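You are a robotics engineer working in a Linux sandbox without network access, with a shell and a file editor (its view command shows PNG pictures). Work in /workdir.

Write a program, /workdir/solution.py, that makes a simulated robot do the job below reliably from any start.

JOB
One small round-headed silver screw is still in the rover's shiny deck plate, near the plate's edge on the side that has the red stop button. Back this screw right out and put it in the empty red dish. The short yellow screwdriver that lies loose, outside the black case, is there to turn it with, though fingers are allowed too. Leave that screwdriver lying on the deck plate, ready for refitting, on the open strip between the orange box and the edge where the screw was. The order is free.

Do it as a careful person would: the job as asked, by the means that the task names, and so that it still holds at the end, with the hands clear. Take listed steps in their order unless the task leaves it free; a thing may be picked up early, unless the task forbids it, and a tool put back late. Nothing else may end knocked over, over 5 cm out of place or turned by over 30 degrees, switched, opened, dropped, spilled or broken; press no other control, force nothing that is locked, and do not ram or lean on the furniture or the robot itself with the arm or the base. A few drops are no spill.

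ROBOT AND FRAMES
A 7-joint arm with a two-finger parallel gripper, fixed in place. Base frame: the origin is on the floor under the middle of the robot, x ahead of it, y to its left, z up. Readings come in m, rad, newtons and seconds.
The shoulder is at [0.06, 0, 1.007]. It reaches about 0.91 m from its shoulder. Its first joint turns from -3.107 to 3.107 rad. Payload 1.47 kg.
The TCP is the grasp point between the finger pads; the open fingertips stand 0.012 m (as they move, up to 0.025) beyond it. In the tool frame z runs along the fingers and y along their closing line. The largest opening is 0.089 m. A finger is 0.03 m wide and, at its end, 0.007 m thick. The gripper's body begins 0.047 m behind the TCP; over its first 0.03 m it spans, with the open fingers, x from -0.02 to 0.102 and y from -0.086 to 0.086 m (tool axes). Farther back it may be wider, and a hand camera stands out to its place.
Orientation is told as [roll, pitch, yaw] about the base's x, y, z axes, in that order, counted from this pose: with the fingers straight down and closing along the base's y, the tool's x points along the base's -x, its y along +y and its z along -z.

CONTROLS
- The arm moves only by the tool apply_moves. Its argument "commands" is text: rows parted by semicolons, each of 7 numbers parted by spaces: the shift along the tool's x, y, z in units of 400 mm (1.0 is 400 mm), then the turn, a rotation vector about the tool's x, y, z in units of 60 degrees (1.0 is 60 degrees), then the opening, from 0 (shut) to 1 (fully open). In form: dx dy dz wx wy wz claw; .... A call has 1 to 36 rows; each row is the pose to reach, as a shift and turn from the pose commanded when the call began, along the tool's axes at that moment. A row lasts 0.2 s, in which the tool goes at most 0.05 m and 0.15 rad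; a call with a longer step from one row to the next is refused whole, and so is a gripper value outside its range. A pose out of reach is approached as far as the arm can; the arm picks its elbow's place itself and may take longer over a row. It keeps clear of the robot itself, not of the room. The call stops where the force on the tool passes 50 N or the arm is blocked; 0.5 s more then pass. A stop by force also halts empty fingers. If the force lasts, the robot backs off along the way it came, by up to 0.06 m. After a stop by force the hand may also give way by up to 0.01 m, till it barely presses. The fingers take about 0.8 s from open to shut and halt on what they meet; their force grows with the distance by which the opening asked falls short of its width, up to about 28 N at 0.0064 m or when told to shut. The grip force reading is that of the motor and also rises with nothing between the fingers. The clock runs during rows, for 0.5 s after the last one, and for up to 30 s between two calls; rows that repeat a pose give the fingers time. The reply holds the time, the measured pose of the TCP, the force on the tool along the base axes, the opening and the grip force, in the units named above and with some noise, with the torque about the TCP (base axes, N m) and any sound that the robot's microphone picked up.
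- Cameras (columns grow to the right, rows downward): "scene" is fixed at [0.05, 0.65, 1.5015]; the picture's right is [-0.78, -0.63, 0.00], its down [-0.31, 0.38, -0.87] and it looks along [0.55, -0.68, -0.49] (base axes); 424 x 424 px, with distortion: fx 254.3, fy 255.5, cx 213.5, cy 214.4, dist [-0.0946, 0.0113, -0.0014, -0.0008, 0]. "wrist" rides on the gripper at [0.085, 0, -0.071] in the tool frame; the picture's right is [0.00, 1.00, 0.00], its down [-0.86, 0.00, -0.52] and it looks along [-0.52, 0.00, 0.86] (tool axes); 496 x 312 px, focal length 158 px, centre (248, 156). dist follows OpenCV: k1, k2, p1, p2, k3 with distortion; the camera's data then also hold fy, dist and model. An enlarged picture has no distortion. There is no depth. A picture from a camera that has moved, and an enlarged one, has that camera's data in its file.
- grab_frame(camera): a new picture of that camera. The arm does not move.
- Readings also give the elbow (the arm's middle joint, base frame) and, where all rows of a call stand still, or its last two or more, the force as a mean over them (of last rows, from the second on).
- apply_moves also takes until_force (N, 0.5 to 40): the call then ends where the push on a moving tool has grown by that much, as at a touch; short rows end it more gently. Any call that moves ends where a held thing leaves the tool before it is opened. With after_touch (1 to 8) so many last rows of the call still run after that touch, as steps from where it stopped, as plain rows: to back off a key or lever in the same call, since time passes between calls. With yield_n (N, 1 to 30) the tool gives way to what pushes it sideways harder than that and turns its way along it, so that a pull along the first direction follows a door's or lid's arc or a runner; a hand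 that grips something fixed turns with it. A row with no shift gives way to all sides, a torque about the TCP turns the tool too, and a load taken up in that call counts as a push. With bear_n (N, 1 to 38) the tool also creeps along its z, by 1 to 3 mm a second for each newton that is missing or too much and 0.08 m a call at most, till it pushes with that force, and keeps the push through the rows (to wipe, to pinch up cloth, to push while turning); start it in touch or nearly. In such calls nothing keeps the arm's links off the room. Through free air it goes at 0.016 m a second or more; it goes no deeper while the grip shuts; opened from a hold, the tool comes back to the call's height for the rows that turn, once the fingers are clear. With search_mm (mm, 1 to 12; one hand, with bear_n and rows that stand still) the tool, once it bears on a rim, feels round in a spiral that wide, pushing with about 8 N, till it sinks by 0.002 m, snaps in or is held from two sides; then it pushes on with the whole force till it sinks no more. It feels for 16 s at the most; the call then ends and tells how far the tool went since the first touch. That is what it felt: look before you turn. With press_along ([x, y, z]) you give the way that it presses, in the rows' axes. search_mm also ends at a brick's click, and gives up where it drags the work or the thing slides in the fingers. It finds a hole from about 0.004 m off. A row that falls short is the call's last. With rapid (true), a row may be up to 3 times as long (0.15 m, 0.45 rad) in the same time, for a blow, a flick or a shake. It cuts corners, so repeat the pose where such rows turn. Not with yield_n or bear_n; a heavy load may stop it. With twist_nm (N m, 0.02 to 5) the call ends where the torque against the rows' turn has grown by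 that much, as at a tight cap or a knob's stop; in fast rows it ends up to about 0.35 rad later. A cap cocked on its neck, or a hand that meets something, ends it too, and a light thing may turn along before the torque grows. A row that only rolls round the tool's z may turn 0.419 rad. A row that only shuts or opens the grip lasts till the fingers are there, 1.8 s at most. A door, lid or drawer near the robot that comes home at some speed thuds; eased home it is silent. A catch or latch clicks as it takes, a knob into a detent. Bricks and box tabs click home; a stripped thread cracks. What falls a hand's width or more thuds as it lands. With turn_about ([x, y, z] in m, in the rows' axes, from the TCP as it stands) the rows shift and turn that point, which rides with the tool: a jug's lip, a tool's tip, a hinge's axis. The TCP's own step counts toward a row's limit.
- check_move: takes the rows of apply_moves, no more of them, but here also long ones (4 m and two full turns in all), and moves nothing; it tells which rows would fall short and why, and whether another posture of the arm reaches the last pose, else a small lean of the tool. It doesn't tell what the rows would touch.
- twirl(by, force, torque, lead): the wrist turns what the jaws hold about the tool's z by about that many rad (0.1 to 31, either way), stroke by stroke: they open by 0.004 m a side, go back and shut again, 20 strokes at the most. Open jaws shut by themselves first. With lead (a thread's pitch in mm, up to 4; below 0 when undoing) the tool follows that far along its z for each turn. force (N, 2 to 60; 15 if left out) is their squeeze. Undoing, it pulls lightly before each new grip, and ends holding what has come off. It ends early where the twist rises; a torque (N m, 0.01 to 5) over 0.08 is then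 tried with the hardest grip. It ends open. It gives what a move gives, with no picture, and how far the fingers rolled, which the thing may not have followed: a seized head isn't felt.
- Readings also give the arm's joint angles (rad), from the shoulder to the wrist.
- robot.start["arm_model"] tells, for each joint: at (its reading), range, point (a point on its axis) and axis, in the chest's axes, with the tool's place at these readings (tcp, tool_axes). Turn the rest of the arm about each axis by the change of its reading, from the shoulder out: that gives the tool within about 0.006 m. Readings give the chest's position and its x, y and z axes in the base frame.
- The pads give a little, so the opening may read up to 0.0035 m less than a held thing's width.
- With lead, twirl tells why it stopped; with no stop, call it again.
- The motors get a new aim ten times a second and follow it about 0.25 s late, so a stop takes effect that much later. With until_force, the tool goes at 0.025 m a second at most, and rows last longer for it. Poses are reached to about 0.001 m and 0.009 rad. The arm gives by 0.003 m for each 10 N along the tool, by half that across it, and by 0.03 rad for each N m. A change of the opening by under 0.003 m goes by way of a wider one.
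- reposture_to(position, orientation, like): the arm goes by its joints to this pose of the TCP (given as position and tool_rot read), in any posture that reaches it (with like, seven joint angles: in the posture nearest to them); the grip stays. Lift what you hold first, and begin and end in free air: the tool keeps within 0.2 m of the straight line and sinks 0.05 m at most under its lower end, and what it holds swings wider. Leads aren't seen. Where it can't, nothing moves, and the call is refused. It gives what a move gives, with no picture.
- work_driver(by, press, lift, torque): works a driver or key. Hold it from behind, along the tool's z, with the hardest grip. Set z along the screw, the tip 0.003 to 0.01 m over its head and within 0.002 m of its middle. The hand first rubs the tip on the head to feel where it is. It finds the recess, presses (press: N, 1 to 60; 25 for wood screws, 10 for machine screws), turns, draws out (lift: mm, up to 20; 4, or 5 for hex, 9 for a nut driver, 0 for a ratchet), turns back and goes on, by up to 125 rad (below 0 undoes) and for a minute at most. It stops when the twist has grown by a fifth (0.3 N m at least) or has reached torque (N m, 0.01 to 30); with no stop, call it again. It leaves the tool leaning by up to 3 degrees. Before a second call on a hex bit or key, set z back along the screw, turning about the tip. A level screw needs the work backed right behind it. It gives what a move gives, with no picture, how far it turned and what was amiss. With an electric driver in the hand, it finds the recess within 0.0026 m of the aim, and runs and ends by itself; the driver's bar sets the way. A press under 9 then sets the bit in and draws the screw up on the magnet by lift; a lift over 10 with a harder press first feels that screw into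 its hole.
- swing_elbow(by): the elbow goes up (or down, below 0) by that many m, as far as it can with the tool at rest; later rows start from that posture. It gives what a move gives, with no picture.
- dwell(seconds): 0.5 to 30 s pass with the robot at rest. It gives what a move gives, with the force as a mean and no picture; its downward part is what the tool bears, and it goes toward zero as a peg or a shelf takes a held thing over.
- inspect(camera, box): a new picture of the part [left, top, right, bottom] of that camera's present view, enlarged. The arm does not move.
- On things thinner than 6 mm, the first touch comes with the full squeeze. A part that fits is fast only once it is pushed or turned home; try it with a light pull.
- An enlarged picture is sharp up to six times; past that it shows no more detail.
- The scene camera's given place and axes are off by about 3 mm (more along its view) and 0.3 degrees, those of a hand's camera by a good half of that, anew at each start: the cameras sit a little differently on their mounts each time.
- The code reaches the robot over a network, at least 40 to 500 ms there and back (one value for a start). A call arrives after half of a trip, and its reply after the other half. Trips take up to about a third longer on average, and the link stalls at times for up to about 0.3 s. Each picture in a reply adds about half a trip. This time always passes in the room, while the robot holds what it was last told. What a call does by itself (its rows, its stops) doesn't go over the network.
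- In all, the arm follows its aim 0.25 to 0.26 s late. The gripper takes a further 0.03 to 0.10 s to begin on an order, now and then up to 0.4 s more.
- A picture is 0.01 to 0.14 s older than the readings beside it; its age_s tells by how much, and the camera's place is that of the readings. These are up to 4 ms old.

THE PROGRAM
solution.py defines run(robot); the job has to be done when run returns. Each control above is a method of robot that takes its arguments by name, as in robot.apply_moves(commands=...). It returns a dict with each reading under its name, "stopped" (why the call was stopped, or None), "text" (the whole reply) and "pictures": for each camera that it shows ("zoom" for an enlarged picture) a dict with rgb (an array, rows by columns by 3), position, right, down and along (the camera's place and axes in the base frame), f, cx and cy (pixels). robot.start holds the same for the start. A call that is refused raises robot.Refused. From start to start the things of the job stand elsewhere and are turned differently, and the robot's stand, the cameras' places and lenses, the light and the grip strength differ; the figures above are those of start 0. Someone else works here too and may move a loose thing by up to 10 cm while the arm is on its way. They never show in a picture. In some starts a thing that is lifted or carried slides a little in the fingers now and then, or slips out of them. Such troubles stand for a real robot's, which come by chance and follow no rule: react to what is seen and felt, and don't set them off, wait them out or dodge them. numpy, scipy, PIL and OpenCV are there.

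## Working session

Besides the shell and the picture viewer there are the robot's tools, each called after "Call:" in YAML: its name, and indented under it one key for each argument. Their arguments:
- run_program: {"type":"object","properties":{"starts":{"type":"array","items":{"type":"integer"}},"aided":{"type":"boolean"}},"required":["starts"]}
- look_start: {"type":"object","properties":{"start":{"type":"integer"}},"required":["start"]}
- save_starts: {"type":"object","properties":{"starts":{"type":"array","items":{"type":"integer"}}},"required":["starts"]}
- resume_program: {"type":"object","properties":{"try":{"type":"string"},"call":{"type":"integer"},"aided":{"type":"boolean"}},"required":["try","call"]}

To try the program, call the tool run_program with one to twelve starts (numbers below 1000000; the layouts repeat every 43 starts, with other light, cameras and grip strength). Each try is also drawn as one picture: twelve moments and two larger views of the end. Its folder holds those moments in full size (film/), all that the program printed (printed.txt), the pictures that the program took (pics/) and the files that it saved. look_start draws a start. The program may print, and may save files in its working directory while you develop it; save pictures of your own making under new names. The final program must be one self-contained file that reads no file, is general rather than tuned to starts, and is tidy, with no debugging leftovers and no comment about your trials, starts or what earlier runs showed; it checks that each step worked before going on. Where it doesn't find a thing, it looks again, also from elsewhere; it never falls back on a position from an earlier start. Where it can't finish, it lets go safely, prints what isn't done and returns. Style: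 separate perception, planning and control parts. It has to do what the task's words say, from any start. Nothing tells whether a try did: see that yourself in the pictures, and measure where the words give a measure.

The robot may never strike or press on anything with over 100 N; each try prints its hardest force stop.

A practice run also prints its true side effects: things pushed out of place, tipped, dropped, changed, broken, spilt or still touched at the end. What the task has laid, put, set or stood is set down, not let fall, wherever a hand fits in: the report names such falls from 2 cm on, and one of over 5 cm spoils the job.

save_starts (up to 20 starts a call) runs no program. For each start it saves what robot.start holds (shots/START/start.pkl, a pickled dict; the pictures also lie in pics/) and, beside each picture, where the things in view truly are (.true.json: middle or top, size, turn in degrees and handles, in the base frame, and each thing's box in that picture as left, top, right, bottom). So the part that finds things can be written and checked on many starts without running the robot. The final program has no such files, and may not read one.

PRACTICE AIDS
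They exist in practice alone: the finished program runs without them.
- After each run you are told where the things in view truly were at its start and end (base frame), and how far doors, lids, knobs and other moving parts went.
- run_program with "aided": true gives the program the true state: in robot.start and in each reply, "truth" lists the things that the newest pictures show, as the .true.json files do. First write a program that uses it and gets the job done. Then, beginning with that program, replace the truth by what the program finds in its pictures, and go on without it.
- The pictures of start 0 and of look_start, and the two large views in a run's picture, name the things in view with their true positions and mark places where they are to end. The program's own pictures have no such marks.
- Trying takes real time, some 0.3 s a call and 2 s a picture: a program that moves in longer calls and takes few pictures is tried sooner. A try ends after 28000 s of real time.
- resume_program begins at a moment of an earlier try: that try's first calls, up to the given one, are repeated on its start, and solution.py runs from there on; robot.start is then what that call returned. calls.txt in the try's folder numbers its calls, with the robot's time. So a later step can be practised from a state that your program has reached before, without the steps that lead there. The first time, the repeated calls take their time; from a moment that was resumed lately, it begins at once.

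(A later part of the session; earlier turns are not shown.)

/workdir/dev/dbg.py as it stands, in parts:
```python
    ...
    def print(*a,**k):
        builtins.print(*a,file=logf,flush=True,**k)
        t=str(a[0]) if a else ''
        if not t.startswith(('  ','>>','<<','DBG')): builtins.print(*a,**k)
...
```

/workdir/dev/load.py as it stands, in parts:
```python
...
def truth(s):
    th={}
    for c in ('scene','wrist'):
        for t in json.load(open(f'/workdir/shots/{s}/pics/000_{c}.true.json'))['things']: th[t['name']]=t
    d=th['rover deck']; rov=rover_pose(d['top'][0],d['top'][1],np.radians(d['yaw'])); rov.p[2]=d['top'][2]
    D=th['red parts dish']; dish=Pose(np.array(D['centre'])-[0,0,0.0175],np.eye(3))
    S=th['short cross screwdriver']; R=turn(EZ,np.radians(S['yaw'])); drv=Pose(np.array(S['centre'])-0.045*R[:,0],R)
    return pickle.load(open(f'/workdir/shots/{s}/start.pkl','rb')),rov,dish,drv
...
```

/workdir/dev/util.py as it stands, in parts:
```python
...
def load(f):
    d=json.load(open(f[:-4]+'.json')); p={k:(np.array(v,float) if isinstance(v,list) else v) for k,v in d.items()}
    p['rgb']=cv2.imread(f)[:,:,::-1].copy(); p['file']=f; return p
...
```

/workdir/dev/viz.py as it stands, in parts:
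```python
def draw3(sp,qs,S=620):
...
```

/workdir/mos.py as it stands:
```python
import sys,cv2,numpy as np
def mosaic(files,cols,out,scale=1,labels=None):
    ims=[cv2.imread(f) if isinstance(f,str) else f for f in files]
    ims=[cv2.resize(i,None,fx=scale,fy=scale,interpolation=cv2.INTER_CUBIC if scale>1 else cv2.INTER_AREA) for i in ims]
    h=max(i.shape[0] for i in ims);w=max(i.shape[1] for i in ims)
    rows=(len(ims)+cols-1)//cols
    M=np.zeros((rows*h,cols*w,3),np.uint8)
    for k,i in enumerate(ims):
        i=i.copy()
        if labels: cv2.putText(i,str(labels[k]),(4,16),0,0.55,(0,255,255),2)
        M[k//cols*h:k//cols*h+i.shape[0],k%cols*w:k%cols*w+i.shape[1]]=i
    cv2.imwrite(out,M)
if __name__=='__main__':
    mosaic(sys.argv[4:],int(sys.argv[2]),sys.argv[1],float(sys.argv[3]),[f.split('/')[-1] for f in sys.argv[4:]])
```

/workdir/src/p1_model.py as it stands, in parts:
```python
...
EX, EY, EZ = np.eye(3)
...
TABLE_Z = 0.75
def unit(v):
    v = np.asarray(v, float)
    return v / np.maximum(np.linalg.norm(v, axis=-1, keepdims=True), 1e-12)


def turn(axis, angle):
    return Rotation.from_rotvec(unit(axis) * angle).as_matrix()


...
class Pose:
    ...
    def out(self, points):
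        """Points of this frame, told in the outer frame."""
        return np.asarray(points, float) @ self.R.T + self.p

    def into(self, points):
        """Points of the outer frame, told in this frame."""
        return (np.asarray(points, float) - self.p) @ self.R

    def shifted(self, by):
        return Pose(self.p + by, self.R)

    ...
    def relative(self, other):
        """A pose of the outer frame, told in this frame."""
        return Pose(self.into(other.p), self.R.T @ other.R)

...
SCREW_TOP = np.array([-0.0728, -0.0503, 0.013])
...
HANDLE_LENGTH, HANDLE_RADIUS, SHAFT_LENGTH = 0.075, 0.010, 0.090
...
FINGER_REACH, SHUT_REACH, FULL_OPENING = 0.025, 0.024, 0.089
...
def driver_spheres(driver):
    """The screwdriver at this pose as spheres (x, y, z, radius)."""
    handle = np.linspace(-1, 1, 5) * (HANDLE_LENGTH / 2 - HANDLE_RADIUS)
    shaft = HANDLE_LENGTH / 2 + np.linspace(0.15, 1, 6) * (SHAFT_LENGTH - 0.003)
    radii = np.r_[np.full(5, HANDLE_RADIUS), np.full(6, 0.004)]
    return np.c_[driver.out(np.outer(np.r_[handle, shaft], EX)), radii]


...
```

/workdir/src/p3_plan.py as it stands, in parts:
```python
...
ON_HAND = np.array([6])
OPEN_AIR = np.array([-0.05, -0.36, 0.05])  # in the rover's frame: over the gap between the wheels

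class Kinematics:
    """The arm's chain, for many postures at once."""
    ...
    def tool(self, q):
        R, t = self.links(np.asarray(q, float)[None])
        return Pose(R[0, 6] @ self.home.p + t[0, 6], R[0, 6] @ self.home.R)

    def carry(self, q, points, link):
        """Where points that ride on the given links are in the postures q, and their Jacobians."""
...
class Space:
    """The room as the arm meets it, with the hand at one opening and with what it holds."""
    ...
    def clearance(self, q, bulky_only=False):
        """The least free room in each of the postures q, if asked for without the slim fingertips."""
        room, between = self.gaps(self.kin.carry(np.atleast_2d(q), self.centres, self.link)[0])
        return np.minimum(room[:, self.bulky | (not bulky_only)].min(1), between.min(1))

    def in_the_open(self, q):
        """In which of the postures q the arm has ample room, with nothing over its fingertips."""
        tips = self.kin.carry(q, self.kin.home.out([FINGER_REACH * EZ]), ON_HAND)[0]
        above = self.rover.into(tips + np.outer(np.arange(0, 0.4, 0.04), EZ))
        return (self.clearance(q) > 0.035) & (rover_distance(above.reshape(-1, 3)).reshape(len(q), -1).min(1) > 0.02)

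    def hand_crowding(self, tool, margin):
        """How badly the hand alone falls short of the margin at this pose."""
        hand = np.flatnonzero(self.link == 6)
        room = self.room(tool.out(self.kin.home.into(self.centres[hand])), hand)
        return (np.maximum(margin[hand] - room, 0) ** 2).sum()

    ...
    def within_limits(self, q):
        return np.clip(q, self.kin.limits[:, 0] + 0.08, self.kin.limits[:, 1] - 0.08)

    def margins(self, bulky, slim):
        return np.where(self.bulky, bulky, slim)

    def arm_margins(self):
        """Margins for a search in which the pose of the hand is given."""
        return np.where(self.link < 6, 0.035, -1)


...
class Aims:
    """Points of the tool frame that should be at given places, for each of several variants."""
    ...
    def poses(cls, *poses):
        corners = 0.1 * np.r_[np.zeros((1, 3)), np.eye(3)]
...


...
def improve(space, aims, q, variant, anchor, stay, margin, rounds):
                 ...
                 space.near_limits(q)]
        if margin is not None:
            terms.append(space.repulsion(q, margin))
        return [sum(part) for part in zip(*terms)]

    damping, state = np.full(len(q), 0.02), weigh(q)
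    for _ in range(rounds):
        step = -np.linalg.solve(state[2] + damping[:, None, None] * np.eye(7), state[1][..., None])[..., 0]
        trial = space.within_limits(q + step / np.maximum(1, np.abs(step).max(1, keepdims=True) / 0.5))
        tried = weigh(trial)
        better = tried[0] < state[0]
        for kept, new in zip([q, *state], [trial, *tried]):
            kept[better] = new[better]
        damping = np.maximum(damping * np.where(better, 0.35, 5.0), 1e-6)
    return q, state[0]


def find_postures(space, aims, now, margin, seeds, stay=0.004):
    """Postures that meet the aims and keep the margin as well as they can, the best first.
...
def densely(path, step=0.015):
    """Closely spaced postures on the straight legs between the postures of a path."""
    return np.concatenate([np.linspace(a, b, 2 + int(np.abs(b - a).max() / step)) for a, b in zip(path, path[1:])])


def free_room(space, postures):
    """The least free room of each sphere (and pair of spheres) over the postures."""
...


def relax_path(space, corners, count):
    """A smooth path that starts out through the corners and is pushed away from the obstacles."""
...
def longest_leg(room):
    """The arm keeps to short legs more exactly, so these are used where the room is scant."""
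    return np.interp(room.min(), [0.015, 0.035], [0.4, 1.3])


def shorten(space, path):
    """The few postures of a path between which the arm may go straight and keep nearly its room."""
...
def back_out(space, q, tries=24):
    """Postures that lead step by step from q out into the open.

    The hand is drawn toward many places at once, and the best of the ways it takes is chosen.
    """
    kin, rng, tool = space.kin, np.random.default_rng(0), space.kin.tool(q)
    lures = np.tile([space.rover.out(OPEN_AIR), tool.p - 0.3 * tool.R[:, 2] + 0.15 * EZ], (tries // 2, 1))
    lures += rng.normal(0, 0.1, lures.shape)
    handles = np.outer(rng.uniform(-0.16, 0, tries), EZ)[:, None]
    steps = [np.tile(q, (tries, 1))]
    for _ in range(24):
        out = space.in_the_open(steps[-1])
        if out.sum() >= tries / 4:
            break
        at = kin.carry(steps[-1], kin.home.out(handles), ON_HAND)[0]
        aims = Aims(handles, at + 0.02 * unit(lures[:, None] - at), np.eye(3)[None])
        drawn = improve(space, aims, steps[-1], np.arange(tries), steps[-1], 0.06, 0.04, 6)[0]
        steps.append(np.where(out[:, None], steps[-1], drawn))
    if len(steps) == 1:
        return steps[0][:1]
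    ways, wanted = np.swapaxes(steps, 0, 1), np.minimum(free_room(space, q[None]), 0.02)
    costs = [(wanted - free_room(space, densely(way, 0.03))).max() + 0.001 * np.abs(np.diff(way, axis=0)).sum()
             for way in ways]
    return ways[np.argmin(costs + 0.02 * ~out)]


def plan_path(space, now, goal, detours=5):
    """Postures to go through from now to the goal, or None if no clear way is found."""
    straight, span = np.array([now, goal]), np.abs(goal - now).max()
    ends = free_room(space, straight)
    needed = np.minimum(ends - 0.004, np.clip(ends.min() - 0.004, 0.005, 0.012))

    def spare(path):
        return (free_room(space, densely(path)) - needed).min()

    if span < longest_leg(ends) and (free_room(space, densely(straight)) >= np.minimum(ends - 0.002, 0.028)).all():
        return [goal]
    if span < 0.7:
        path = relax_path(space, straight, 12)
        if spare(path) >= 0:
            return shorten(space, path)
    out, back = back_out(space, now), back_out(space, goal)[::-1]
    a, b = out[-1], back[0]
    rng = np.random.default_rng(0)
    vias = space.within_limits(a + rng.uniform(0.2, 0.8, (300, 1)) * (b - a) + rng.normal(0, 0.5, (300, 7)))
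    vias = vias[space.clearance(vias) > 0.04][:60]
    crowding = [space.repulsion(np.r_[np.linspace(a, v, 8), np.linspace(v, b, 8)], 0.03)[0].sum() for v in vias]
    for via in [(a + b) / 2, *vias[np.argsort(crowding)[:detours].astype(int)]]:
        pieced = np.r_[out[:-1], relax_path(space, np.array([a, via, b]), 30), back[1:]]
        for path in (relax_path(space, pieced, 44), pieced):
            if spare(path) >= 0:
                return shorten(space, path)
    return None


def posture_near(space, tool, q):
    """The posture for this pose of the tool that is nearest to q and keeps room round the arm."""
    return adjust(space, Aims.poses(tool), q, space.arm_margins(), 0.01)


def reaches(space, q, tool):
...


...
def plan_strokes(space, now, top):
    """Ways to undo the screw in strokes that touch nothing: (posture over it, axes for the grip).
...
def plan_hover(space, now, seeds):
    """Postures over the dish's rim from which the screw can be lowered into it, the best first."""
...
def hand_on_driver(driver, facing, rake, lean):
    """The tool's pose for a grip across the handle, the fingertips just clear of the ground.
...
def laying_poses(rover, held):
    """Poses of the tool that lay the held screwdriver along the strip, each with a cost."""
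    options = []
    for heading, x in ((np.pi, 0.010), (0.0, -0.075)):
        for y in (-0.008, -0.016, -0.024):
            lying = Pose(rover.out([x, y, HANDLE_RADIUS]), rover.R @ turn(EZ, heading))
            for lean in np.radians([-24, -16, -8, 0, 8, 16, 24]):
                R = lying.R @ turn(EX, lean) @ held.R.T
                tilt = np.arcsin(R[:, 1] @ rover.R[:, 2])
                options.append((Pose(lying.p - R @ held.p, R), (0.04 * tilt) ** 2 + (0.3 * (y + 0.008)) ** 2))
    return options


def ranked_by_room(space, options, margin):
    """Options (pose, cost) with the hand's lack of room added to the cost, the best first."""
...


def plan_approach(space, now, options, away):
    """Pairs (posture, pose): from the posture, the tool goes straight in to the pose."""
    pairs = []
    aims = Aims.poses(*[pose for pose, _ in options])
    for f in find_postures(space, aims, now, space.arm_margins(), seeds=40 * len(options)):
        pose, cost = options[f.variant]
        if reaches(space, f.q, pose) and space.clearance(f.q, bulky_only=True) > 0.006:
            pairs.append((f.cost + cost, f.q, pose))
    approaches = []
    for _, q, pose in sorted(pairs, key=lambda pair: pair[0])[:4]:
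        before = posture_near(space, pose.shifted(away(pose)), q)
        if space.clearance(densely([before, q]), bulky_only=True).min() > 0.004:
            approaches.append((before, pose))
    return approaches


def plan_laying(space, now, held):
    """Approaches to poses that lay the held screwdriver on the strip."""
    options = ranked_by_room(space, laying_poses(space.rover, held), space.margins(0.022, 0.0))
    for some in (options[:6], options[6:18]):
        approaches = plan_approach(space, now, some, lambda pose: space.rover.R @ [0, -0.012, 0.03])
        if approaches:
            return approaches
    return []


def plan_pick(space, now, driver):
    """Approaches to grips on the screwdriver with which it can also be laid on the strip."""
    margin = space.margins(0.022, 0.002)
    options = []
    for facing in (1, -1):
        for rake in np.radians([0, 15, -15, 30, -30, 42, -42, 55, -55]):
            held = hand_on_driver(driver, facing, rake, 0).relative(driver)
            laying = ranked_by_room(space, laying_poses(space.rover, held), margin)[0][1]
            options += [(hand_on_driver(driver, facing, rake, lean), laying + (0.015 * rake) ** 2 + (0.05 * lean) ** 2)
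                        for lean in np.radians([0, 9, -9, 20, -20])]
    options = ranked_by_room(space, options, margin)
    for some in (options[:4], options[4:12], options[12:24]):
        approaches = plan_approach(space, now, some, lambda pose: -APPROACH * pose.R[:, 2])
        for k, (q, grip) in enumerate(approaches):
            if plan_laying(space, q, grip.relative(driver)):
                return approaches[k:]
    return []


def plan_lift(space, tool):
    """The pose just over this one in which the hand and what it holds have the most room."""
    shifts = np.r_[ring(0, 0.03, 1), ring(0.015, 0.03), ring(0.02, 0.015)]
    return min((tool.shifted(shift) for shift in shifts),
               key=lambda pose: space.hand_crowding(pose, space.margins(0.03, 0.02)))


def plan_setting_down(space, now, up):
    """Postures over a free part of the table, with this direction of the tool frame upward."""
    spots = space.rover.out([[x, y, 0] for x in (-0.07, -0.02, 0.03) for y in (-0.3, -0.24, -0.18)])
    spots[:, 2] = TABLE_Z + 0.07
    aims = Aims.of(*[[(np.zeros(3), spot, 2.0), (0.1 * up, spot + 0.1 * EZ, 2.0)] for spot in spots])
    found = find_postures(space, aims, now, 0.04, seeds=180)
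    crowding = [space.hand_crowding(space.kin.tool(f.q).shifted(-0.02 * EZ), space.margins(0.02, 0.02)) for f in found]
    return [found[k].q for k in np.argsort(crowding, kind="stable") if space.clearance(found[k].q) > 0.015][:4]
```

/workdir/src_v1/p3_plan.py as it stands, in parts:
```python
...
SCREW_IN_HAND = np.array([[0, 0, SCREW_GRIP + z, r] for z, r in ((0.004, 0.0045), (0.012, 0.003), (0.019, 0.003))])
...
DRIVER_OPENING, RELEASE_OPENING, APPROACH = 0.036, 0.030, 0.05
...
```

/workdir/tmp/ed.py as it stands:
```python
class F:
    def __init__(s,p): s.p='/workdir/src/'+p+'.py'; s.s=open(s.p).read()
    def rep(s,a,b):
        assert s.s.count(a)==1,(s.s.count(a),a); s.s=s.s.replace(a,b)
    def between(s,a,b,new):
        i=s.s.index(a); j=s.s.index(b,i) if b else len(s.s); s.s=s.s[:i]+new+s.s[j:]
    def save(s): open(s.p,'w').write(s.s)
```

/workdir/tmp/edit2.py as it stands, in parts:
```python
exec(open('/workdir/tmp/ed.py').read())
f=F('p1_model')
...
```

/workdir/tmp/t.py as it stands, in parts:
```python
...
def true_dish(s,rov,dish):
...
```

```bash
cd /workdir && cat > tmp/e.py <<'E'
exec(open('/workdir/tmp/ed.py').read())
f=F('p3_plan')
f.rep('''        trial = space.within_limits(q + step / np.maximum(1, np.abs(step).max(1, keepdims=True) / 0.5))
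''','''        if np.abs(step).max() < 0.002:
            break
        trial = space.within_limits(q + step / np.maximum(1, np.abs(step).max(1, keepdims=True) / 0.5))
''')
f.save()
E
python3 tmp/e.py; cat > tmp/u.py <<'E'
exec(open('dev/load.py').read()); exec(open('dev/viz.py').read())
exec(open('tmp/t.py').read().split('for s in map')[0].split('\n',1)[1])
if sys.argv[1]=='a':
    s=2; st,rov,dish,drv=truth(s); kin=Kinematics(st); now=np.array(st['joint angles'])
    sp=Space(kin,rov,0.02); q=plan_strokes(sp,now,rov.out(SCREW_TOP))[0][0]
    sp=Space(kin,rov,0.018,dish=dish,loose=driver_spheres(drv),held=SCREW_IN_HAND); t=time.time(); H=plan_hover(sp,q,600); print(time.time()-t)
    h=H[0]; t=time.time(); B=back_out(sp,h); print('t',time.time()-t,len(B))
    for b in B:
        r=free_room(sp,b[None]); k=r.argmin(); print(b.round(2),rov.into(kin.tool(b).p).round(3),r.min().round(4),k,sp.clearance(b,True),sp.in_the_open(b[None]))
    ends=free_room(sp,np.array([q,h])); needed=np.minimum(ends - 0.004, np.clip(ends.min() - 0.004, 0.005, 0.012))
    r=free_room(sp,densely(B))-needed; print(r.min(),r.argmin(),len(sp.radii))
else:
    s=14; st,rov,dish,drv=truth(s); dish=true_dish(s,rov,dish); kin=Kinematics(st); now=np.array(st['joint angles'])
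    space=Space(kin,rov,DRIVER_OPENING,dish=dish); margin = space.margins(0.022, 0.002); driver=drv
    O=[]
    for facing in (1, -1):
        for rake in [0, 15, -15, 30, -30, 42, -42, 55, -55]:
            held = hand_on_driver(driver, facing, np.radians(rake), 0).relative(driver)
            laying = ranked_by_room(space, laying_poses(space.rover, held), margin)[0][1]
            for lean in (0,9,-9,20,-20,32,-32):
                P=hand_on_driver(driver, facing, np.radians(rake), np.radians(lean)); O.append((space.hand_crowding(P,margin)+laying,laying,facing,rake,lean,P))
    O.sort(key=lambda o:o[0])
    for o in O[:16]:
        A=plan_approach(space,now,[(o[5],0)],lambda pose: -APPROACH * pose.R[:, 2])
        F=find_postures(space,Aims.poses(o[5]),now,space.arm_margins(),40)[0]
        print('%.5f %.5f'%o[:2],o[2:5],len(A),space.clearance(F.q,True),free_room(space,F.q[None]).argmin(),len(plan_laying(space,now,o[5].relative(driver))) if A else '')
    cv2.imwrite('tmp/b.png',draw3(Space(kin,rov,DRIVER_OPENING,dish=dish,loose=driver_spheres(drv)),[find_postures(space,Aims.poses(O[0][5]),now,space.arm_margins(),40)[0].q]))
E
export OMP_NUM_THREADS=1; (timeout 550 python3 tmp/u.py a > tmp/a.txt 2>&1 & timeout 550 python3 tmp/u.py b > tmp/b.txt 2>&1; wait); cat tmp/a.txt tmp/b.txt
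```

```text
11.690407991409302
t 2.666897773742676 25
[ 0.68  0.45 -0.44  2.43  2.73  1.07 -0.55] [-0.14  -0.044 -0.262] 0.01 28 [0.0164] [False]
[ 0.68  0.44 -0.43  2.47  2.83  1.15 -0.54] [-0.134 -0.047 -0.254] 0.0152 43 [0.0152] [False]
[ 0.68  0.44 -0.43  2.47  2.83  1.15 -0.54] [-0.134 -0.046 -0.254] 0.0148 43 [0.0148] [False]
[ 0.67  0.42 -0.42  2.49  2.87  1.13 -0.51] [-0.126 -0.048 -0.252] 0.015 50 [0.015] [False]
[ 0.7   0.31 -0.45  2.54  2.97  0.9  -0.59] [-0.089 -0.068 -0.257] 0.0279 42 [0.0279] [False]
[ 0.71  0.25 -0.45  2.54  2.92  0.73 -0.53] [-0.083 -0.088 -0.262] 0.0325 19 [0.0325] [False]
[ 0.71  0.18 -0.46  2.56  2.86  0.6  -0.5 ] [-0.08  -0.107 -0.259] 0.0348 19 [0.0348] [False]
[ 0.72  0.11 -0.46  2.57  2.79  0.49 -0.49] [-0.079 -0.123 -0.253] 0.0372 43 [0.0372] [False]
[ 0.72  0.05 -0.46  2.59  2.74  0.42 -0.45] [-0.078 -0.137 -0.245] 0.0373 42 [0.0373] [False]
[ 0.73 -0.02 -0.45  2.62  2.72  0.37 -0.36] [-0.079 -0.148 -0.235] 0.0355 42 [0.0355] [False]
[ 0.73 -0.09 -0.46  2.64  2.73  0.32 -0.28] [-0.077 -0.158 -0.222] 0.0359 50 [0.0359] [ True]
[ 0.73 -0.09 -0.46  2.64  2.73  0.32 -0.28] [-0.077 -0.158 -0.222] 0.0359 50 [0.0359] [ True]
[ 0.73 -0.09 -0.46  2.64  2.73  0.32 -0.28] [-0.077 -0.158 -0.222] 0.0359 50 [0.0359] [ True]
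[ 0.73 -0.09 -0.46  2.64  2.73  0.32 -0.28] [-0.077 -0.158 -0.222] 0.0359 50 [0.0359] [ True]
[ 0.73 -0.09 -0.46  2.64  2.73  0.32 -0.28] [-0.077 -0.158 -0.222] 0.0359 50 [0.0359] [ True]
[ 0.73 -0.09 -0.46  2.64  2.73  0.32 -0.28] [-0.077 -0.158 -0.222] 0.0359 50 [0.0359] [ True]
[ 0.73 -0.09 -0.46  2.64  2.73  0.32 -0.28] [-0.077 -0.158 -0.222] 0.0359 50 [0.0359] [ True]
[ 0.73 -0.09 -0.46  2.64  2.73  0.32 -0.28] [-0.077 -0.158 -0.222] 0.0359 50 [0.0359] [ True]
[ 0.73 -0.09 -0.46  2.64  2.73  0.32 -0.28] [-0.077 -0.158 -0.222] 0.0359 50 [0.0359] [ True]
[ 0.73 -0.09 -0.46  2.64  2.73  0.32 -0.28] [-0.077 -0.158 -0.222] 0.0359 50 [0.0359] [ True]
[ 0.73 -0.09 -0.46  2.64  2.73  0.32 -0.28] [-0.077 -0.158 -0.222] 0.0359 50 [0.0359] [ True]
[ 0.73 -0.09 -0.46  2.64  2.73  0.32 -0.28] [-0.077 -0.158 -0.222] 0.0359 50 [0.0359] [ True]
[ 0.73 -0.09 -0.46  2.64  2.73  0.32 -0.28] [-0.077 -0.158 -0.222] 0.0359 50 [0.0359] [ True]
[ 0.73 -0.09 -0.46  2.64  2.73  0.32 -0.28] [-0.077 -0.158 -0.222] 0.0359 50 [0.0359] [ True]
[ 0.73 -0.09 -0.46  2.64  2.73  0.32 -0.28] [-0.077 -0.158 -0.222] 0.0359 50 [0.0359] [ True]
0.004 28 55
0.00104 0.00020 (-1, 15, -32) 0 [0.0033] 22 
0.00104 0.00020 (1, -15, -32) 0 [0.0033] 36 
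0.00125 0.00099 (-1, 55, 0) 4 [0.0126] 22 0
0.00128 0.00099 (-1, 55, -9) 4 [0.0118] 22 0
0.00141 0.00058 (1, -30, -32) 0 [0.0044] 36 
0.00141 0.00058 (-1, 30, -32) 0 [0.0033] 22 
0.00149 0.00084 (-1, 42, -20) 0 [0.004] 22 
0.00150 0.00058 (1, -30, -20) 0 [-0.0026] 36 
0.00150 0.00058 (-1, 30, -20) 0 [-0.0026] 22 
0.00155 0.00084 (-1, 42, -9) 0 [0.0005] 22 
0.00168 0.00099 (-1, 55, -20) 4 [0.0129] 22 0
0.00174 0.00020 (1, -15, -20) 0 [-0.0094] 30 
0.00174 0.00020 (-1, 15, -20) 0 [-0.0094] 42 
0.00183 0.00112 (1, -42, -20) 0 [0.004] 36 
0.00185 0.00112 (1, -42, -9) 0 [0.0005] 36 
0.00195 0.00099 (-1, 55, 9) 0 [-0.0049] 34 
```

```bash
cd /workdir && cat > tmp/e.py <<'E'
exec(open('/workdir/tmp/ed.py').read())
f=F('p3_plan')
f.between('def plan_path(','def posture_near(','''def connect(space, a, b, rounds=500):
    """A rough way from a to b, where two random trees grown from them meet; None if they do not."""
    rng, needed = np.random.default_rng(0), min(0.022, space.clearance([a, b]).min() - 0.004)

    def grow(tree, toward):
        nearest = tree[np.argmin(np.linalg.norm([branch[-1] - toward for branch in tree], axis=1))]
        way = densely([nearest[-1], toward], 0.04)[:50]
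        free = np.cumprod(space.clearance(way) > needed).sum()
        tree += [nearest + [q] for q in way[:free][:0:-8]]
        return nearest + [way[max(free - 1, 0)]]

    trees = [[[a]], [[b]]]
    for k in range(rounds):
        anywhere = space.within_limits(a + rng.uniform(0, 1) * (b - a) + rng.normal(0, 0.7, 7))
        first = grow(trees[k % 2], anywhere)
        second = grow(trees[1 - k % 2], first[-1])
        if np.allclose(first[-1], second[-1]):
            return np.array(first + second[-2::-1])[::-1 if k % 2 else 1]
    return None


def plan_path(space, now, goal):
    """Postures to go through from now to the goal, or None if no clear way is found."""
    straight, span = np.array([now, goal]), np.abs(goal - now).max()
    ends = free_room(space, straight)
    needed = np.minimum(ends - 0.004, np.clip(ends.min() - 0.004, 0.005, 0.012))

    def candidates():
        if span < 0.7:
            yield relax_path(space, straight, 12)
        out, back = back_out(space, now), back_out(space, goal)[::-1]
        middle = relax_path(space, np.array([out[-1], back[0]]), 30)
        if space.clearance(densely(middle)).min() < 0.02:
            rough = connect(space, out[-1], back[0])
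            middle = middle if rough is None else rough
        pieced = np.r_[out[:-1], middle, back[1:]]
        yield relax_path(space, pieced, 48)
        yield densely(pieced, 0.2)

    if span < longest_leg(ends) and (free_room(space, densely(straight)) >= np.minimum(ends - 0.002, 0.028)).all():
        return [goal]
    clear = (path for path in candidates() if (free_room(space, densely(path)) >= needed).all())
    return next((shorten(space, path) for path in clear), None)


''')
f.rep('''    return np.concatenate([np.linspace(a, b, 2 + int(np.abs(b - a).max() / step)) for a, b in zip(path, path[1:])])''',
'''    legs = [np.linspace(a, b, 1 + int(np.ceil(np.abs(b - a).max() / step)))[1:] for a, b in zip(path, path[1:])]
    return np.concatenate([path[:1], *legs])''')
f.rep('''    for heading, x in ((np.pi, 0.010), (0.0, -0.075)):
        for y in (-0.008, -0.016, -0.024):
            lying = Pose(rover.out([x, y, HANDLE_RADIUS]), rover.R @ turn(EZ, heading))
            for lean in np.radians([-24, -16, -8, 0, 8, 16, 24]):
                R = lying.R @ turn(EX, lean) @ held.R.T
                tilt = np.arcsin(R[:, 1] @ rover.R[:, 2])
                options.append((Pose(lying.p - R @ held.p, R), (0.04 * tilt) ** 2 + (0.3 * (y + 0.008)) ** 2))
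''','''    places = [(x, y, heading) for x, heading in ((0.010, np.pi), (-0.075, 0.0)) for y in (-0.008, -0.016, -0.024)]
    for x, y, heading in places + [(0.010, -0.005, np.pi + 0.35)]:
        lying = Pose(rover.out([x, y, HANDLE_RADIUS]), rover.R @ turn(EZ, heading))
        for lean in np.radians([-24, -16, -8, 0, 8, 16, 24]):
            R = lying.R @ turn(EX, lean) @ held.R.T
            awkward = [0.04 * np.arcsin(R[:, 1] @ rover.R[:, 2]), 0.3 * (y + 0.008), 0.06 * np.sin(heading)]
            options.append((Pose(lying.p - R @ held.p, R), np.dot(awkward, awkward)))
''')
f.rep('''    for some in (options[:4], options[4:12], options[12:24]):
        approaches = plan_approach(space, now, some, lambda pose: -APPROACH * pose.R[:, 2])
        for k, (q, grip) in enumerate(approaches):
            if plan_laying(space, q, grip.relative(driver)):
                return approaches[k:]
    return []
''','''    others = []
    for some in (options[:4], options[4:12], options[12:24]):
        approaches = plan_approach(space, now, some, lambda pose: -APPROACH * pose.R[:, 2])
        for k, (q, grip) in enumerate(approaches):
            if plan_laying(space, q, grip.relative(driver)):
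                return approaches[k:]
        others += approaches
    return others
''')
f.rep('''"""Approaches to grips on the screwdriver with which it can also be laid on the strip."""''','''"""Approaches to grips on the screwdriver, if possible such that it can also be laid on the strip."""''')
f.save()
E
python3 tmp/e.py; export OMP_NUM_THREADS=1; (timeout 550 python3 tmp/t.py 2 3 10 0 4 9 > tmp/a.txt 2>&1 & timeout 550 python3 tmp/t.py 11 14 1 6 17 19 > tmp/b.txt 2>&1; wait); cat tmp/a.txt tmp/b.txt
```

```text
2 stroke 4 legs 2 len 1.0 room 0.012/0.012 t 2.2
   dish 6 [ 0.68  0.45 -0.44  2.43  2.73  1.07 -0.55] NO PATH off 0.025 fall 0.036 pitch 24 camup -0.71 jaw -0.58 t 26.4
   dish 6 [-0.7   0.65  0.89  2.35  2.76  0.75 -1.15] legs 16 len 6.8 room 0.010/0.012 off 0.026 fall 0.041 pitch 19 camup -0.65 jaw -0.69 t 33.1
   pick 4 z in drv [ 0.  0. -1.] x 1.0 [0.0364] legs 6 len 2.2 room 0.000/0.013 t 9.2
   lay 4 z [ 0.    0.14 -0.99] handle [ 0.01  -0.024  0.01 ] [0.0189] legs 8 len 3.4 room 0.011/0.031 t 12.7
3 stroke 2 legs 5 len 4.5 room 0.014/0.014 t 3.4
   dish 6 [-0.16  1.52  1.14  2.12 -1.23  0.02  2.01] legs 7 len 2.8 room 0.011/0.014 off 0.023 fall 0.031 pitch 30 camup -0.74 jaw -0.45 t 13.7
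   pick 4 z in drv [ 0.  0. -1.] x 1.0 [0.0319] legs 4 len 1.4 room 0.007/0.019 t 8.0
   lay 4 z [ 0.    0.28 -0.96] handle [ 0.01  -0.016  0.01 ] [0.0202] legs 6 len 3.5 room 0.011/0.029 t 5.6
10 stroke 4 legs 2 len 0.7 room 0.010/0.010 t 2.1
   dish 6 [ 1.31  1.19  0.22  1.07 -1.23  1.92  2.44] legs 6 len 3.5 room 0.010/0.010 off 0.035 fall 0.041 pitch 13 camup 0.97 jaw -0.02 t 15.4
   pick 4 z in drv [ 0.  0. -1.] x 1.0 [0.0317] legs 6 len 2.3 room 0.011/0.019 t 7.3
   lay 4 z [ 0.    0.14 -0.99] handle [ 0.01  -0.024  0.01 ] [0.0189] legs 5 len 3.5 room 0.011/0.027 t 4.2
0 stroke 4 legs 3 len 1.8 room 0.014/0.014 t 2.3
   dish 6 [ 2.58 -0.56 -2.35  2.25 -2.09  1.1  -0.34] legs 5 len 2.3 room 0.015/0.015 off 0.002 fall 0.020 pitch 37 camup -0.76 jaw 0.25 t 16.5
   pick 4 z in drv [-0.26 -0.   -0.97] x 1.0 [0.0233] legs 5 len 3.0 room 0.024/0.024 t 5.3
   lay 4 z [ 0.26  0.27 -0.93] handle [ 0.01  -0.024  0.01 ] [0.0192] legs 5 len 2.4 room 0.011/0.024 t 3.6
4 stroke 4 legs 2 len 1.0 room 0.012/0.012 t 1.4
   dish 6 [ 1.02  0.4  -0.73  2.35 -2.25  0.54  0.06] legs 6 len 2.5 room 0.012/0.012 off 0.013 fall 0.021 pitch 38 camup -0.77 jaw 0.19 t 22.4
   pick 3 z in drv [ 0.  0. -1.] x -1.0 [0.0074] legs 6 len 2.6 room 0.015/0.015 t 7.8
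   lay 4 z [ 0.    0.28 -0.96] handle [ 0.01  -0.024  0.01 ] [0.0138] legs 5 len 1.4 room -0.016/0.015 t 7.3
9 stroke 3 legs 5 len 5.2 room 0.009/0.009 t 3.6
   dish 6 [ 1.32  0.21 -0.82  2.4  -0.74  0.52  1.57] legs 4 len 1.9 room 0.009/0.009 off 0.001 fall 0.009 pitch 59 camup 0.48 jaw 0.18 t 10.1
   pick 3 z in drv [-0.26 -0.15 -0.95] x 1.0 [0.0176] legs 3 len 1.5 room 0.018/0.018 t 5.8
   lay 4 z [ 0.26  0.28 -0.92] handle [ 0.01  -0.024  0.01 ] [0.019] legs 6 len 4.4 room 0.011/0.020 t 4.0
11 stroke 4 legs 4 len 4.1 room 0.011/0.011 t 3.3
   dish 6 [ 0.68  1.24  0.04  0.63 -0.62  1.07  1.73] legs 5 len 3.3 room 0.012/0.012 off 0.048 fall 0.021 pitch 62 camup 0.44 jaw -0.18 t 12.9
   pick 4 z in drv [ 0.26  0.15 -0.95] x 1.0 [0.0068] legs 6 len 2.5 room 0.015/0.015 t 6.0
   lay 4 z [-0.26  0.25 -0.93] handle [ 0.01  -0.024  0.01 ] [0.014] legs 8 len 3.8 room 0.011/0.016 t 6.0
14 stroke 4 legs 2 len 1.0 room 0.014/0.014 t 1.4
   dish 6 [ 1.06  0.63 -0.93  2.23 -0.71  0.43 -0.68] legs 5 len 2.5 room 0.015/0.015 off 0.039 fall 0.010 pitch 43 camup -0.60 jaw 0.41 t 16.1
   pick 7 z in drv [-0.82 -0.   -0.57] x -0.6 [0.0126] legs 4 len 2.0 room 0.025/0.025 t 39.9
   LAY FAILED
1 stroke 4 legs 2 len 1.0 room 0.012/0.012 t 1.7
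   dish 6 [ 1.96 -0.92 -1.6   2.46 -1.79  1.11 -1.24] legs 5 len 1.8 room 0.012/0.012 off 0.001 fall 0.009 pitch 61 camup -0.48 jaw 0.04 t 13.8
   pick 4 z in drv [-0.26  0.   -0.97] x -1.0 [0.0355] legs 3 len 0.8 room 0.028/0.028 t 4.6
   lay 4 z [ 0.26  0.27 -0.93] handle [ 0.01  -0.024  0.01 ] [0.0192] legs 5 len 2.6 room 0.010/0.025 t 3.6
6 stroke 4 legs 4 len 4.1 room 0.009/0.009 t 2.9
   dish 6 [-1.37  0.31  0.75  2.41 -2.22  0.68 -0.7 ] legs 4 len 2.3 room 0.010/0.010 off 0.004 fall 0.010 pitch 44 camup -0.72 jaw 0.02 t 20.5
   pick 4 z in drv [ 0.  0. -1.] x 1.0 [0.0451] legs 4 len 2.5 room 0.027/0.027 t 4.8
   lay 4 z [ 0.    0.14 -0.99] handle [ 0.01  -0.024  0.01 ] [0.0196] legs 6 len 2.8 room 0.010/0.030 t 3.0
17 stroke 4 legs 2 len 1.2 room 0.012/0.012 t 1.7
   dish 1 [-0.5   0.33  0.91  2.22 -0.81  1.15 -0.72] legs 4 len 1.7 room 0.012/0.012 off 0.000 fall 0.010 pitch 62 camup -0.47 jaw -0.09 t 6.5
   pick 4 z in drv [ 0.26  0.15 -0.95] x 1.0 [0.0267] legs 3 len 1.4 room 0.019/0.026 t 6.7
   lay 4 z [-0.26  0.12 -0.96] handle [ 0.01  -0.024  0.01 ] [0.0098] legs 5 len 2.0 room 0.010/0.028 t 5.6
19 stroke 4 legs 4 len 3.0 room 0.009/0.009 t 2.6
   dish 4 [-1.87  0.08  0.55  2.38 -0.19  0.72 -1.58] legs 4 len 1.5 room 0.010/0.010 off 0.001 fall 0.009 pitch 87 camup -0.03 jaw -0.04 t 6.1
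   pick 4 z in drv [-0.26  0.   -0.97] x -1.0 [0.0491] legs 2 len 0.9 room 0.028/0.028 t 4.6
   lay 4 z [ 0.26  0.27 -0.93] handle [ 0.01  -0.024  0.01 ] [0.0192] legs 5 len 3.6 room 0.010/0.025 t 3.9
```

```bash
cd /workdir && cat > tmp/u.py <<'E'
exec(open('dev/load.py').read()); exec(open('dev/viz.py').read())
exec(open('tmp/t.py').read().split('for s in map')[0].split('\n',1)[1])
if sys.argv[1]=='a':
    s=2; st,rov,dish,drv=truth(s); kin=Kinematics(st); now=np.array(st['joint angles'])
    sp=Space(kin,rov,0.02); q=plan_strokes(sp,now,rov.out(SCREW_TOP))[0][0]
    sp=Space(kin,rov,0.018,dish=dish,loose=driver_spheres(drv),held=SCREW_IN_HAND); h=np.array([ 0.68,0.45,-0.44,2.43,2.73,1.07,-0.55])
    A=back_out(sp,q); B=back_out(sp,h)[::-1]; print(A[-1],B[0],kin.limits.T)
    def show(n,p):
        w=densely(p); r=free_room(sp,w); c=sp.clearance(w); k=r.argmin(); n_=len(sp.radii); print(n,r.min(),k if k<n_ else sp.pairs[:,k-n_],c.argmin(),len(w),w[c.argmin()])
    show('A',A); show('B',B); m=relax_path(sp,np.array([A[-1],B[0]]),30); show('mid',m)
    t=time.time(); r=connect(sp,A[-1],B[0]); print(time.time()-t,r is None)
    if r is not None: show('rough',r)
    cv2.imwrite('tmp/a.png',np.concatenate([draw3(sp,[B[0]],S=500),draw3(sp,[densely(m)[sp.clearance(densely(m)).argmin()]],S=500)],0))
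else:
    s=14; st,rov,dish,drv=truth(s); dish=true_dish(s,rov,dish); kin=Kinematics(st); now=np.array(st['joint angles'])
    space=Space(kin,rov,RELEASE_OPENING,dish=dish); held=hand_on_driver(drv,-1,np.radians(55),0).relative(drv)
    O=ranked_by_room(space, laying_poses(space.rover, held), space.margins(0.022, 0.0))
    for P,c in O[:8]:
        F=find_postures(space,Aims.poses(P),now,space.arm_margins(),60)[0]
        print('%.5f'%c,rov.into(P.out(held.p)).round(3),(rov.R.T@P.R[:,2]).round(2),reaches(space,F.q,P),space.clearance(F.q,True),free_room(space,F.q[None]).argmin(),F.q.round(2))
E
export OMP_NUM_THREADS=1; (timeout 550 python3 tmp/u.py a > tmp/a.txt 2>&1 & timeout 550 python3 tmp/u.py b > tmp/b.txt 2>&1; wait); cat tmp/a.txt tmp/b.txt
```

```text
[ 2.1844 -0.5137 -1.4915  1.4027 -0.5289  1.7235 -1.5012] [ 0.6868 -0.1661 -0.4389  2.7113  2.7417  0.3966 -0.3119] [[-3.0543 -2.0246 -3.0543  0.4    -3.0543 -1.6581 -3.0543]
 [ 3.0543  2.0595  3.0543  3.1591  3.0543  3.1067  3.0543]]
A 0.012456931097200034 30 0 4 [ 2.1862 -0.5495 -1.5312  1.3816 -0.5209  1.6806 -1.4658]
B 0.0038070714293518843 26 74 75 [ 0.68  0.45 -0.44  2.43  2.73  1.07 -0.55]
mid 0.0009613351184991322 22 208 236 [ 0.7768 -0.5454 -0.5554  2.8009  2.4955  0.4902 -0.3272]
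10.340837478637695 True
0.00089 [ 0.01  -0.024  0.01 ] [ 0.82  0.16 -0.55] True [0.0064] 22 [ 1.07  0.96 -1.36  1.23  0.04  1.32  1.74]
0.00101 [ 0.01  -0.024  0.01 ] [ 0.82  0.23 -0.52] True [0.0067] 22 [ 1.18  1.01 -1.49  1.39  0.12  1.18  1.81]
0.00106 [ 0.01  -0.005  0.01 ] [ 0.72  0.43 -0.55] True [0.0075] 22 [ 1.29  1.02 -1.58  1.61  0.3   0.87  1.36]
0.00120 [ 0.01  -0.005  0.01 ] [ 0.74  0.36 -0.57] True [0.0028] 22 [ 1.21  0.94 -1.47  1.49  0.14  0.99  1.35]
0.00143 [ 0.01  -0.005  0.01 ] [ 0.69  0.5  -0.52] True [0.0067] 22 [ 1.34  1.17 -1.69  1.7   0.56  0.79  1.32]
0.00145 [ 0.01  -0.024  0.01 ] [ 0.82  0.08 -0.57] True [-0.0035] 22 [ 0.93  0.96 -1.25  1.04 -0.    1.48  1.64]
0.00148 [ 0.01  -0.016  0.01 ] [ 0.82  0.23 -0.52] True [0.0067] 22 [ 1.14  1.01 -1.46  1.34  0.1   1.19  1.82]
0.00155 [ 0.01  -0.016  0.01 ] [ 0.82  0.16 -0.55] True [-0.0015] 22 [ 1.02  0.96 -1.33  1.18  0.03  1.34  1.74]
```

```bash
cd /workdir && cat > tmp/e.py <<'E'
exec(open('/workdir/tmp/ed.py').read())
f=F('p3_plan')
f.between('    def in_the_open(','    def hand_crowding(','''    def in_the_open(self, q):
        """In which of the postures q the arm has ample room, with its fingertips well off the table."""
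        tips = self.kin.carry(q, self.kin.home.out([FINGER_REACH * EZ]), ON_HAND)[0][:, 0]
        return (self.clearance(q) > 0.035) & (tips[:, 2] > TABLE_Z + 0.2)

''')
f.rep('''tool.p - 0.3 * tool.R[:, 2] + 0.15 * EZ], (tries // 2, 1))''','''tool.p - 0.3 * tool.R[:, 2] + 0.35 * EZ], (tries // 2, 1))''')
f.rep('''        aims = Aims(handles, at + 0.02 * unit(lures[:, None] - at), np.eye(3)[None])
''','''        stride = np.clip(space.clearance(steps[-1]), 0.02, 0.04)[:, None, None]
        aims = Aims(handles, at + stride * unit(lures[:, None] - at), np.eye(3)[None])
''')
f.rep("    for _ in range(24):\n        out =","    for _ in range(28):\n        out =")
f.rep("OPEN_AIR = np.array([-0.05, -0.36, 0.05])","OPEN_AIR = np.array([-0.05, -0.32, 0.12])")
f.rep('''def plan_approach(space, now, options, away):
    """Pairs (posture, pose): from the posture, the tool goes straight in to the pose."""''','''def plan_approach(space, now, options, in_front):
    """Pairs (posture, pose): from the posture, at in_front(pose), the tool goes straight in to the pose."""''')
f.rep("posture_near(space, pose.shifted(away(pose)), q)","posture_near(space, in_front(pose), q)")
f.rep("lambda pose: space.rover.R @ [0, -0.012, 0.03])","lambda pose: plan_lift(carrying, pose))")
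f.rep("lambda pose: -APPROACH * pose.R[:, 2])","lambda pose: pose.shifted(-APPROACH * pose.R[:, 2]))")
f.rep("plan_lift(carrying, pose)","plan_lift(space, pose)")
lift=f.s[f.s.index('def plan_lift('):f.s.index('def plan_setting_down(')]
f.s=f.s.replace(lift,'').replace('def plan_laying(',lift+'def plan_laying(')
f.save()
E
python3 tmp/e.py; export OMP_NUM_THREADS=1; (timeout 550 python3 tmp/t.py 2 3 10 0 4 9 7 8 > tmp/a.txt 2>&1 & timeout 550 python3 tmp/t.py 11 14 1 6 17 19 15 16 > tmp/b.txt 2>&1; wait); cat tmp/a.txt tmp/b.txt | cut -c1-170
```

```text
2 stroke 4 legs 2 len 1.0 room 0.012/0.012 t 2.2
   dish 6 [ 0.68  0.45 -0.44  2.43  2.73  1.07 -0.55] NO PATH off 0.025 fall 0.036 pitch 24 camup -0.71 jaw -0.58 t 32.0
   dish 6 [-0.7   0.65  0.89  2.35  2.76  0.75 -1.15] legs 12 len 4.5 room 0.010/0.012 off 0.026 fall 0.041 pitch 19 camup -0.65 jaw -0.69 t 38.9
   pick 4 z in drv [ 0.  0. -1.] x 1.0 [0.0364] legs 6 len 2.6 room -0.000/0.014 t 12.2
   lay 4 z [ 0.    0.14 -0.99] handle [ 0.01  -0.024  0.01 ] [0.0189] legs 9 len 3.1 room 0.015/0.029 t 13.8
3 stroke 2 legs 5 len 4.5 room 0.014/0.014 t 3.3
   dish 6 [-0.16  1.52  1.14  2.12 -1.23  0.02  2.01] legs 10 len 4.0 room 0.014/0.014 off 0.023 fall 0.031 pitch 30 camup -0.74 jaw -0.45 t 18.4
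   pick 4 z in drv [ 0.  0. -1.] x 1.0 [0.0319] legs 7 len 2.1 room 0.007/0.019 t 10.2
   lay 4 z [ 0.    0.28 -0.96] handle [ 0.01  -0.016  0.01 ] [0.0203] legs 6 len 3.5 room 0.016/0.029 t 5.7
10 stroke 4 legs 2 len 0.7 room 0.010/0.010 t 2.3
   dish 6 [ 1.31  1.19  0.22  1.07 -1.23  1.92  2.44] legs 6 len 3.5 room 0.010/0.010 off 0.035 fall 0.041 pitch 13 camup 0.97 jaw -0.02 t 15.6
   pick 4 z in drv [ 0.  0. -1.] x 1.0 [0.0317] legs 6 len 2.3 room 0.009/0.019 t 8.4
   lay 4 z [ 0.    0.14 -0.99] handle [ 0.01  -0.024  0.01 ] [0.0189] legs 5 len 3.5 room 0.017/0.028 t 5.0
0 stroke 4 legs 3 len 1.8 room 0.014/0.014 t 2.2
   dish 6 [ 2.58 -0.56 -2.35  2.25 -2.09  1.1  -0.34] legs 5 len 2.3 room 0.015/0.015 off 0.002 fall 0.020 pitch 37 camup -0.76 jaw 0.25 t 18.2
   pick 4 z in drv [-0.26 -0.   -0.97] x 1.0 [0.0233] legs 5 len 3.0 room 0.022/0.024 t 8.3
   lay 4 z [ 0.26  0.27 -0.93] handle [ 0.01  -0.024  0.01 ] [0.0192] legs 5 len 2.5 room 0.013/0.024 t 5.6
4 stroke 4 legs 2 len 1.0 room 0.012/0.012 t 1.9
   dish 6 [ 1.02  0.4  -0.73  2.35 -2.25  0.54  0.06] legs 8 len 2.9 room 0.012/0.012 off 0.013 fall 0.021 pitch 38 camup -0.77 jaw 0.19 t 17.0
   pick 3 z in drv [ 0.  0. -1.] x -1.0 [0.0074] legs 7 len 3.0 room 0.015/0.015 t 9.1
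   lay 4 z [ 0.    0.28 -0.96] handle [ 0.01  -0.024  0.01 ] [0.0138] legs 6 len 1.9 room -0.016/0.015 t 6.0
9 stroke 3 legs 5 len 5.2 room 0.009/0.009 t 3.5
   dish 6 [ 1.32  0.21 -0.82  2.4  -0.74  0.52  1.57] legs 4 len 1.8 room 0.009/0.009 off 0.001 fall 0.009 pitch 59 camup 0.48 jaw 0.18 t 11.4
   pick 3 z in drv [-0.26 -0.15 -0.95] x 1.0 [0.0176] legs 3 len 1.5 room 0.018/0.018 t 7.6
   lay 4 z [ 0.26  0.28 -0.92] handle [ 0.01  -0.024  0.01 ] [0.019] legs 6 len 4.3 room 0.017/0.020 t 4.8
7 stroke 4 legs 2 len 1.2 room 0.012/0.012 t 2.7
   dish 6 [ 1.26 -0.87 -1.55  2.36 -1.11  1.14 -1.25] legs 4 len 1.5 room 0.012/0.012 off 0.001 fall 0.010 pitch 87 camup -0.05 jaw -0.00 t 7.9
   pick 4 z in drv [ 0.  0. -1.] x 1.0 [0.0375] legs 7 len 3.1 room 0.028/0.028 t 8.4
   lay 4 z [ 0.    0.14 -0.99] handle [ 0.01  -0.024  0.01 ] [0.0189] legs 7 len 2.9 room 0.017/0.029 t 6.8
8 stroke 4 legs 3 len 1.7 room 0.014/0.014 t 2.5
   dish 6 [ 1.98 -1.08 -1.64  2.33 -1.8   1.08 -1.68] legs 5 len 2.0 room 0.015/0.015 off 0.001 fall 0.009 pitch 64 camup -0.44 jaw 0.02 t 12.4
   pick 4 z in drv [ 0.  0. -1.] x 1.0 [0.0259] legs 3 len 2.0 room 0.026/0.026 t 5.1
   lay 4 z [ 0.    0.14 -0.99] handle [ 0.01  -0.024  0.01 ] [0.0189] legs 4 len 1.7 room 0.014/0.025 t 3.6
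11 stroke 4 legs 4 len 4.1 room 0.011/0.011 t 3.3
   dish 6 [ 0.68  1.24  0.04  0.63 -0.62  1.07  1.73] legs 5 len 3.3 room 0.012/0.012 off 0.048 fall 0.021 pitch 62 camup 0.44 jaw -0.18 t 15.2
   pick 4 z in drv [ 0.26  0.15 -0.95] x 1.0 [0.0068] legs 6 len 2.2 room 0.014/0.014 t 7.7
   lay 4 z [-0.26  0.25 -0.93] handle [ 0.01  -0.024  0.01 ] [0.014] legs 7 len 4.8 room 0.016/0.016 t 7.4
14 stroke 4 legs 2 len 1.0 room 0.014/0.014 t 2.2
   dish 6 [ 1.06  0.63 -0.93  2.23 -0.71  0.43 -0.68] legs 5 len 2.5 room 0.015/0.015 off 0.039 fall 0.010 pitch 43 camup -0.60 jaw 0.41 t 16.8
   pick 4 z in drv [-0.82 -0.   -0.57] x -0.6 [0.0126] legs 5 len 2.4 room 0.025/0.025 t 8.5
   lay 4 z [ 0.82  0.16 -0.55] handle [ 0.01  -0.024  0.01 ] [0.0065] legs 9 len 3.1 room 0.007/0.007 t 7.5
1 stroke 4 legs 2 len 1.0 room 0.012/0.012 t 1.8
   dish 6 [ 1.96 -0.92 -1.6   2.46 -1.79  1.11 -1.24] legs 4 len 1.8 room 0.012/0.012 off 0.001 fall 0.009 pitch 61 camup -0.48 jaw 0.04 t 15.5
   pick 4 z in drv [-0.26  0.   -0.97] x -1.0 [0.0355] legs 3 len 0.8 room 0.028/0.028 t 7.4
   lay 4 z [ 0.26  0.27 -0.93] handle [ 0.01  -0.024  0.01 ] [0.0192] legs 4 len 2.6 room 0.013/0.024 t 3.8
6 stroke 4 legs 4 len 4.1 room 0.009/0.009 t 3.1
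   dish 6 [-1.37  0.31  0.75  2.41 -2.22  0.68 -0.7 ] legs 4 len 2.3 room 0.010/0.010 off 0.004 fall 0.010 pitch 44 camup -0.72 jaw 0.02 t 15.7
   pick 4 z in drv [ 0.  0. -1.] x 1.0 [0.0451] legs 4 len 2.5 room 0.027/0.027 t 7.7
   lay 4 z [ 0.    0.14 -0.99] handle [ 0.01  -0.024  0.01 ] [0.0189] legs 5 len 2.7 room 0.016/0.029 t 4.7
17 stroke 4 legs 2 len 1.2 room 0.012/0.012 t 2.4
   dish 1 [-0.5   0.33  0.91  2.22 -0.81  1.15 -0.72] legs 4 len 1.8 room 0.012/0.012 off 0.000 fall 0.010 pitch 62 camup -0.47 jaw -0.09 t 7.9
   pick 4 z in drv [ 0.26  0.15 -0.95] x 1.0 [0.0267] legs 3 len 1.4 room 0.018/0.026 t 7.0
   lay 4 z [-0.26  0.12 -0.96] handle [ 0.01  -0.024  0.01 ] [0.0098] legs 4 len 2.2 room 0.020/0.030 t 5.0
19 stroke 4 legs 4 len 3.0 room 0.009/0.009 t 3.2
   dish 4 [-1.87  0.08  0.55  2.38 -0.19  0.72 -1.58] legs 4 len 1.5 room 0.010/0.010 off 0.001 fall 0.009 pitch 87 camup -0.03 jaw -0.04 t 7.4
   pick 4 z in drv [-0.26  0.   -0.97] x -1.0 [0.0491] legs 2 len 0.9 room 0.028/0.028 t 6.3
   lay 4 z [ 0.26  0.27 -0.93] handle [ 0.01  -0.024  0.01 ] [0.0192] legs 5 len 3.6 room 0.013/0.024 t 4.6
15 stroke 4 legs 4 len 4.0 room 0.011/0.011 t 3.1
   dish 3 [-0.78  0.24  1.09  2.36 -0.92  0.83 -0.92] legs 4 len 1.7 room 0.012/0.012 off 0.000 fall 0.010 pitch 74 camup -0.27 jaw 0.05 t 8.5
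   pick 4 z in drv [-0.26  0.   -0.97] x -1.0 [0.036] legs 3 len 0.9 room 0.025/0.025 t 6.8
   lay 4 z [ 0.26  0.27 -0.93] handle [ 0.01  -0.024  0.01 ] [0.0192] legs 6 len 2.6 room 0.013/0.024 t 4.0
16 stroke 4 legs 4 len 3.1 room 0.011/0.011 t 2.6
   dish 6 [-2.71  0.47  1.35  2.28 -0.63  0.97 -1.8 ] legs 4 len 1.5 room 0.012/0.012 off 0.000 fall 0.010 pitch 84 camup 0.10 jaw -0.04 t 8.8
   pick 4 z in drv [-0.26  0.   -0.97] x -1.0 [0.0491] legs 2 len 1.5 room 0.028/0.028 t 6.3
   lay 4 z [ 0.26  0.27 -0.93] handle [ 0.01  -0.024  0.01 ] [0.0192] legs 5 len 3.8 room 0.013/0.024 t 4.3
```

```bash
cd /workdir && sed -i 's/h=np.array(\[ 0.68,0.45,-0.44,2.43,2.73,1.07,-0.55\])/h=plan_hover(sp,q,600)[0]/' tmp/u.py && OMP_NUM_THREADS=1 timeout 550 python3 tmp/u.py a
```

```text
[ 2.1738 -0.5161 -1.4932  1.4008 -0.518   1.7418 -1.4955] [ 0.6774  0.4387 -0.4243  2.4662  2.8203  1.1392 -0.5398] [[-3.0543 -2.0246 -3.0543  0.4    -3.0543 -1.6581 -3.0543]
 [ 3.0543  2.0595  3.0543  3.1591  3.0543  3.1067  3.0543]]
A 0.012456931097200034 30 0 6 [ 2.1862 -0.5495 -1.5312  1.3816 -0.5209  1.6806 -1.4658]
B 0.010040885467064178 28 6 7 [ 0.6824  0.449  -0.4407  2.4266  2.7347  1.0739 -0.5501]
mid -0.05834106193912089 26 230 267 [ 0.6521  0.1057 -0.4202  2.706   2.5911  1.4949 -0.7603]
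9.367453813552856 True
```

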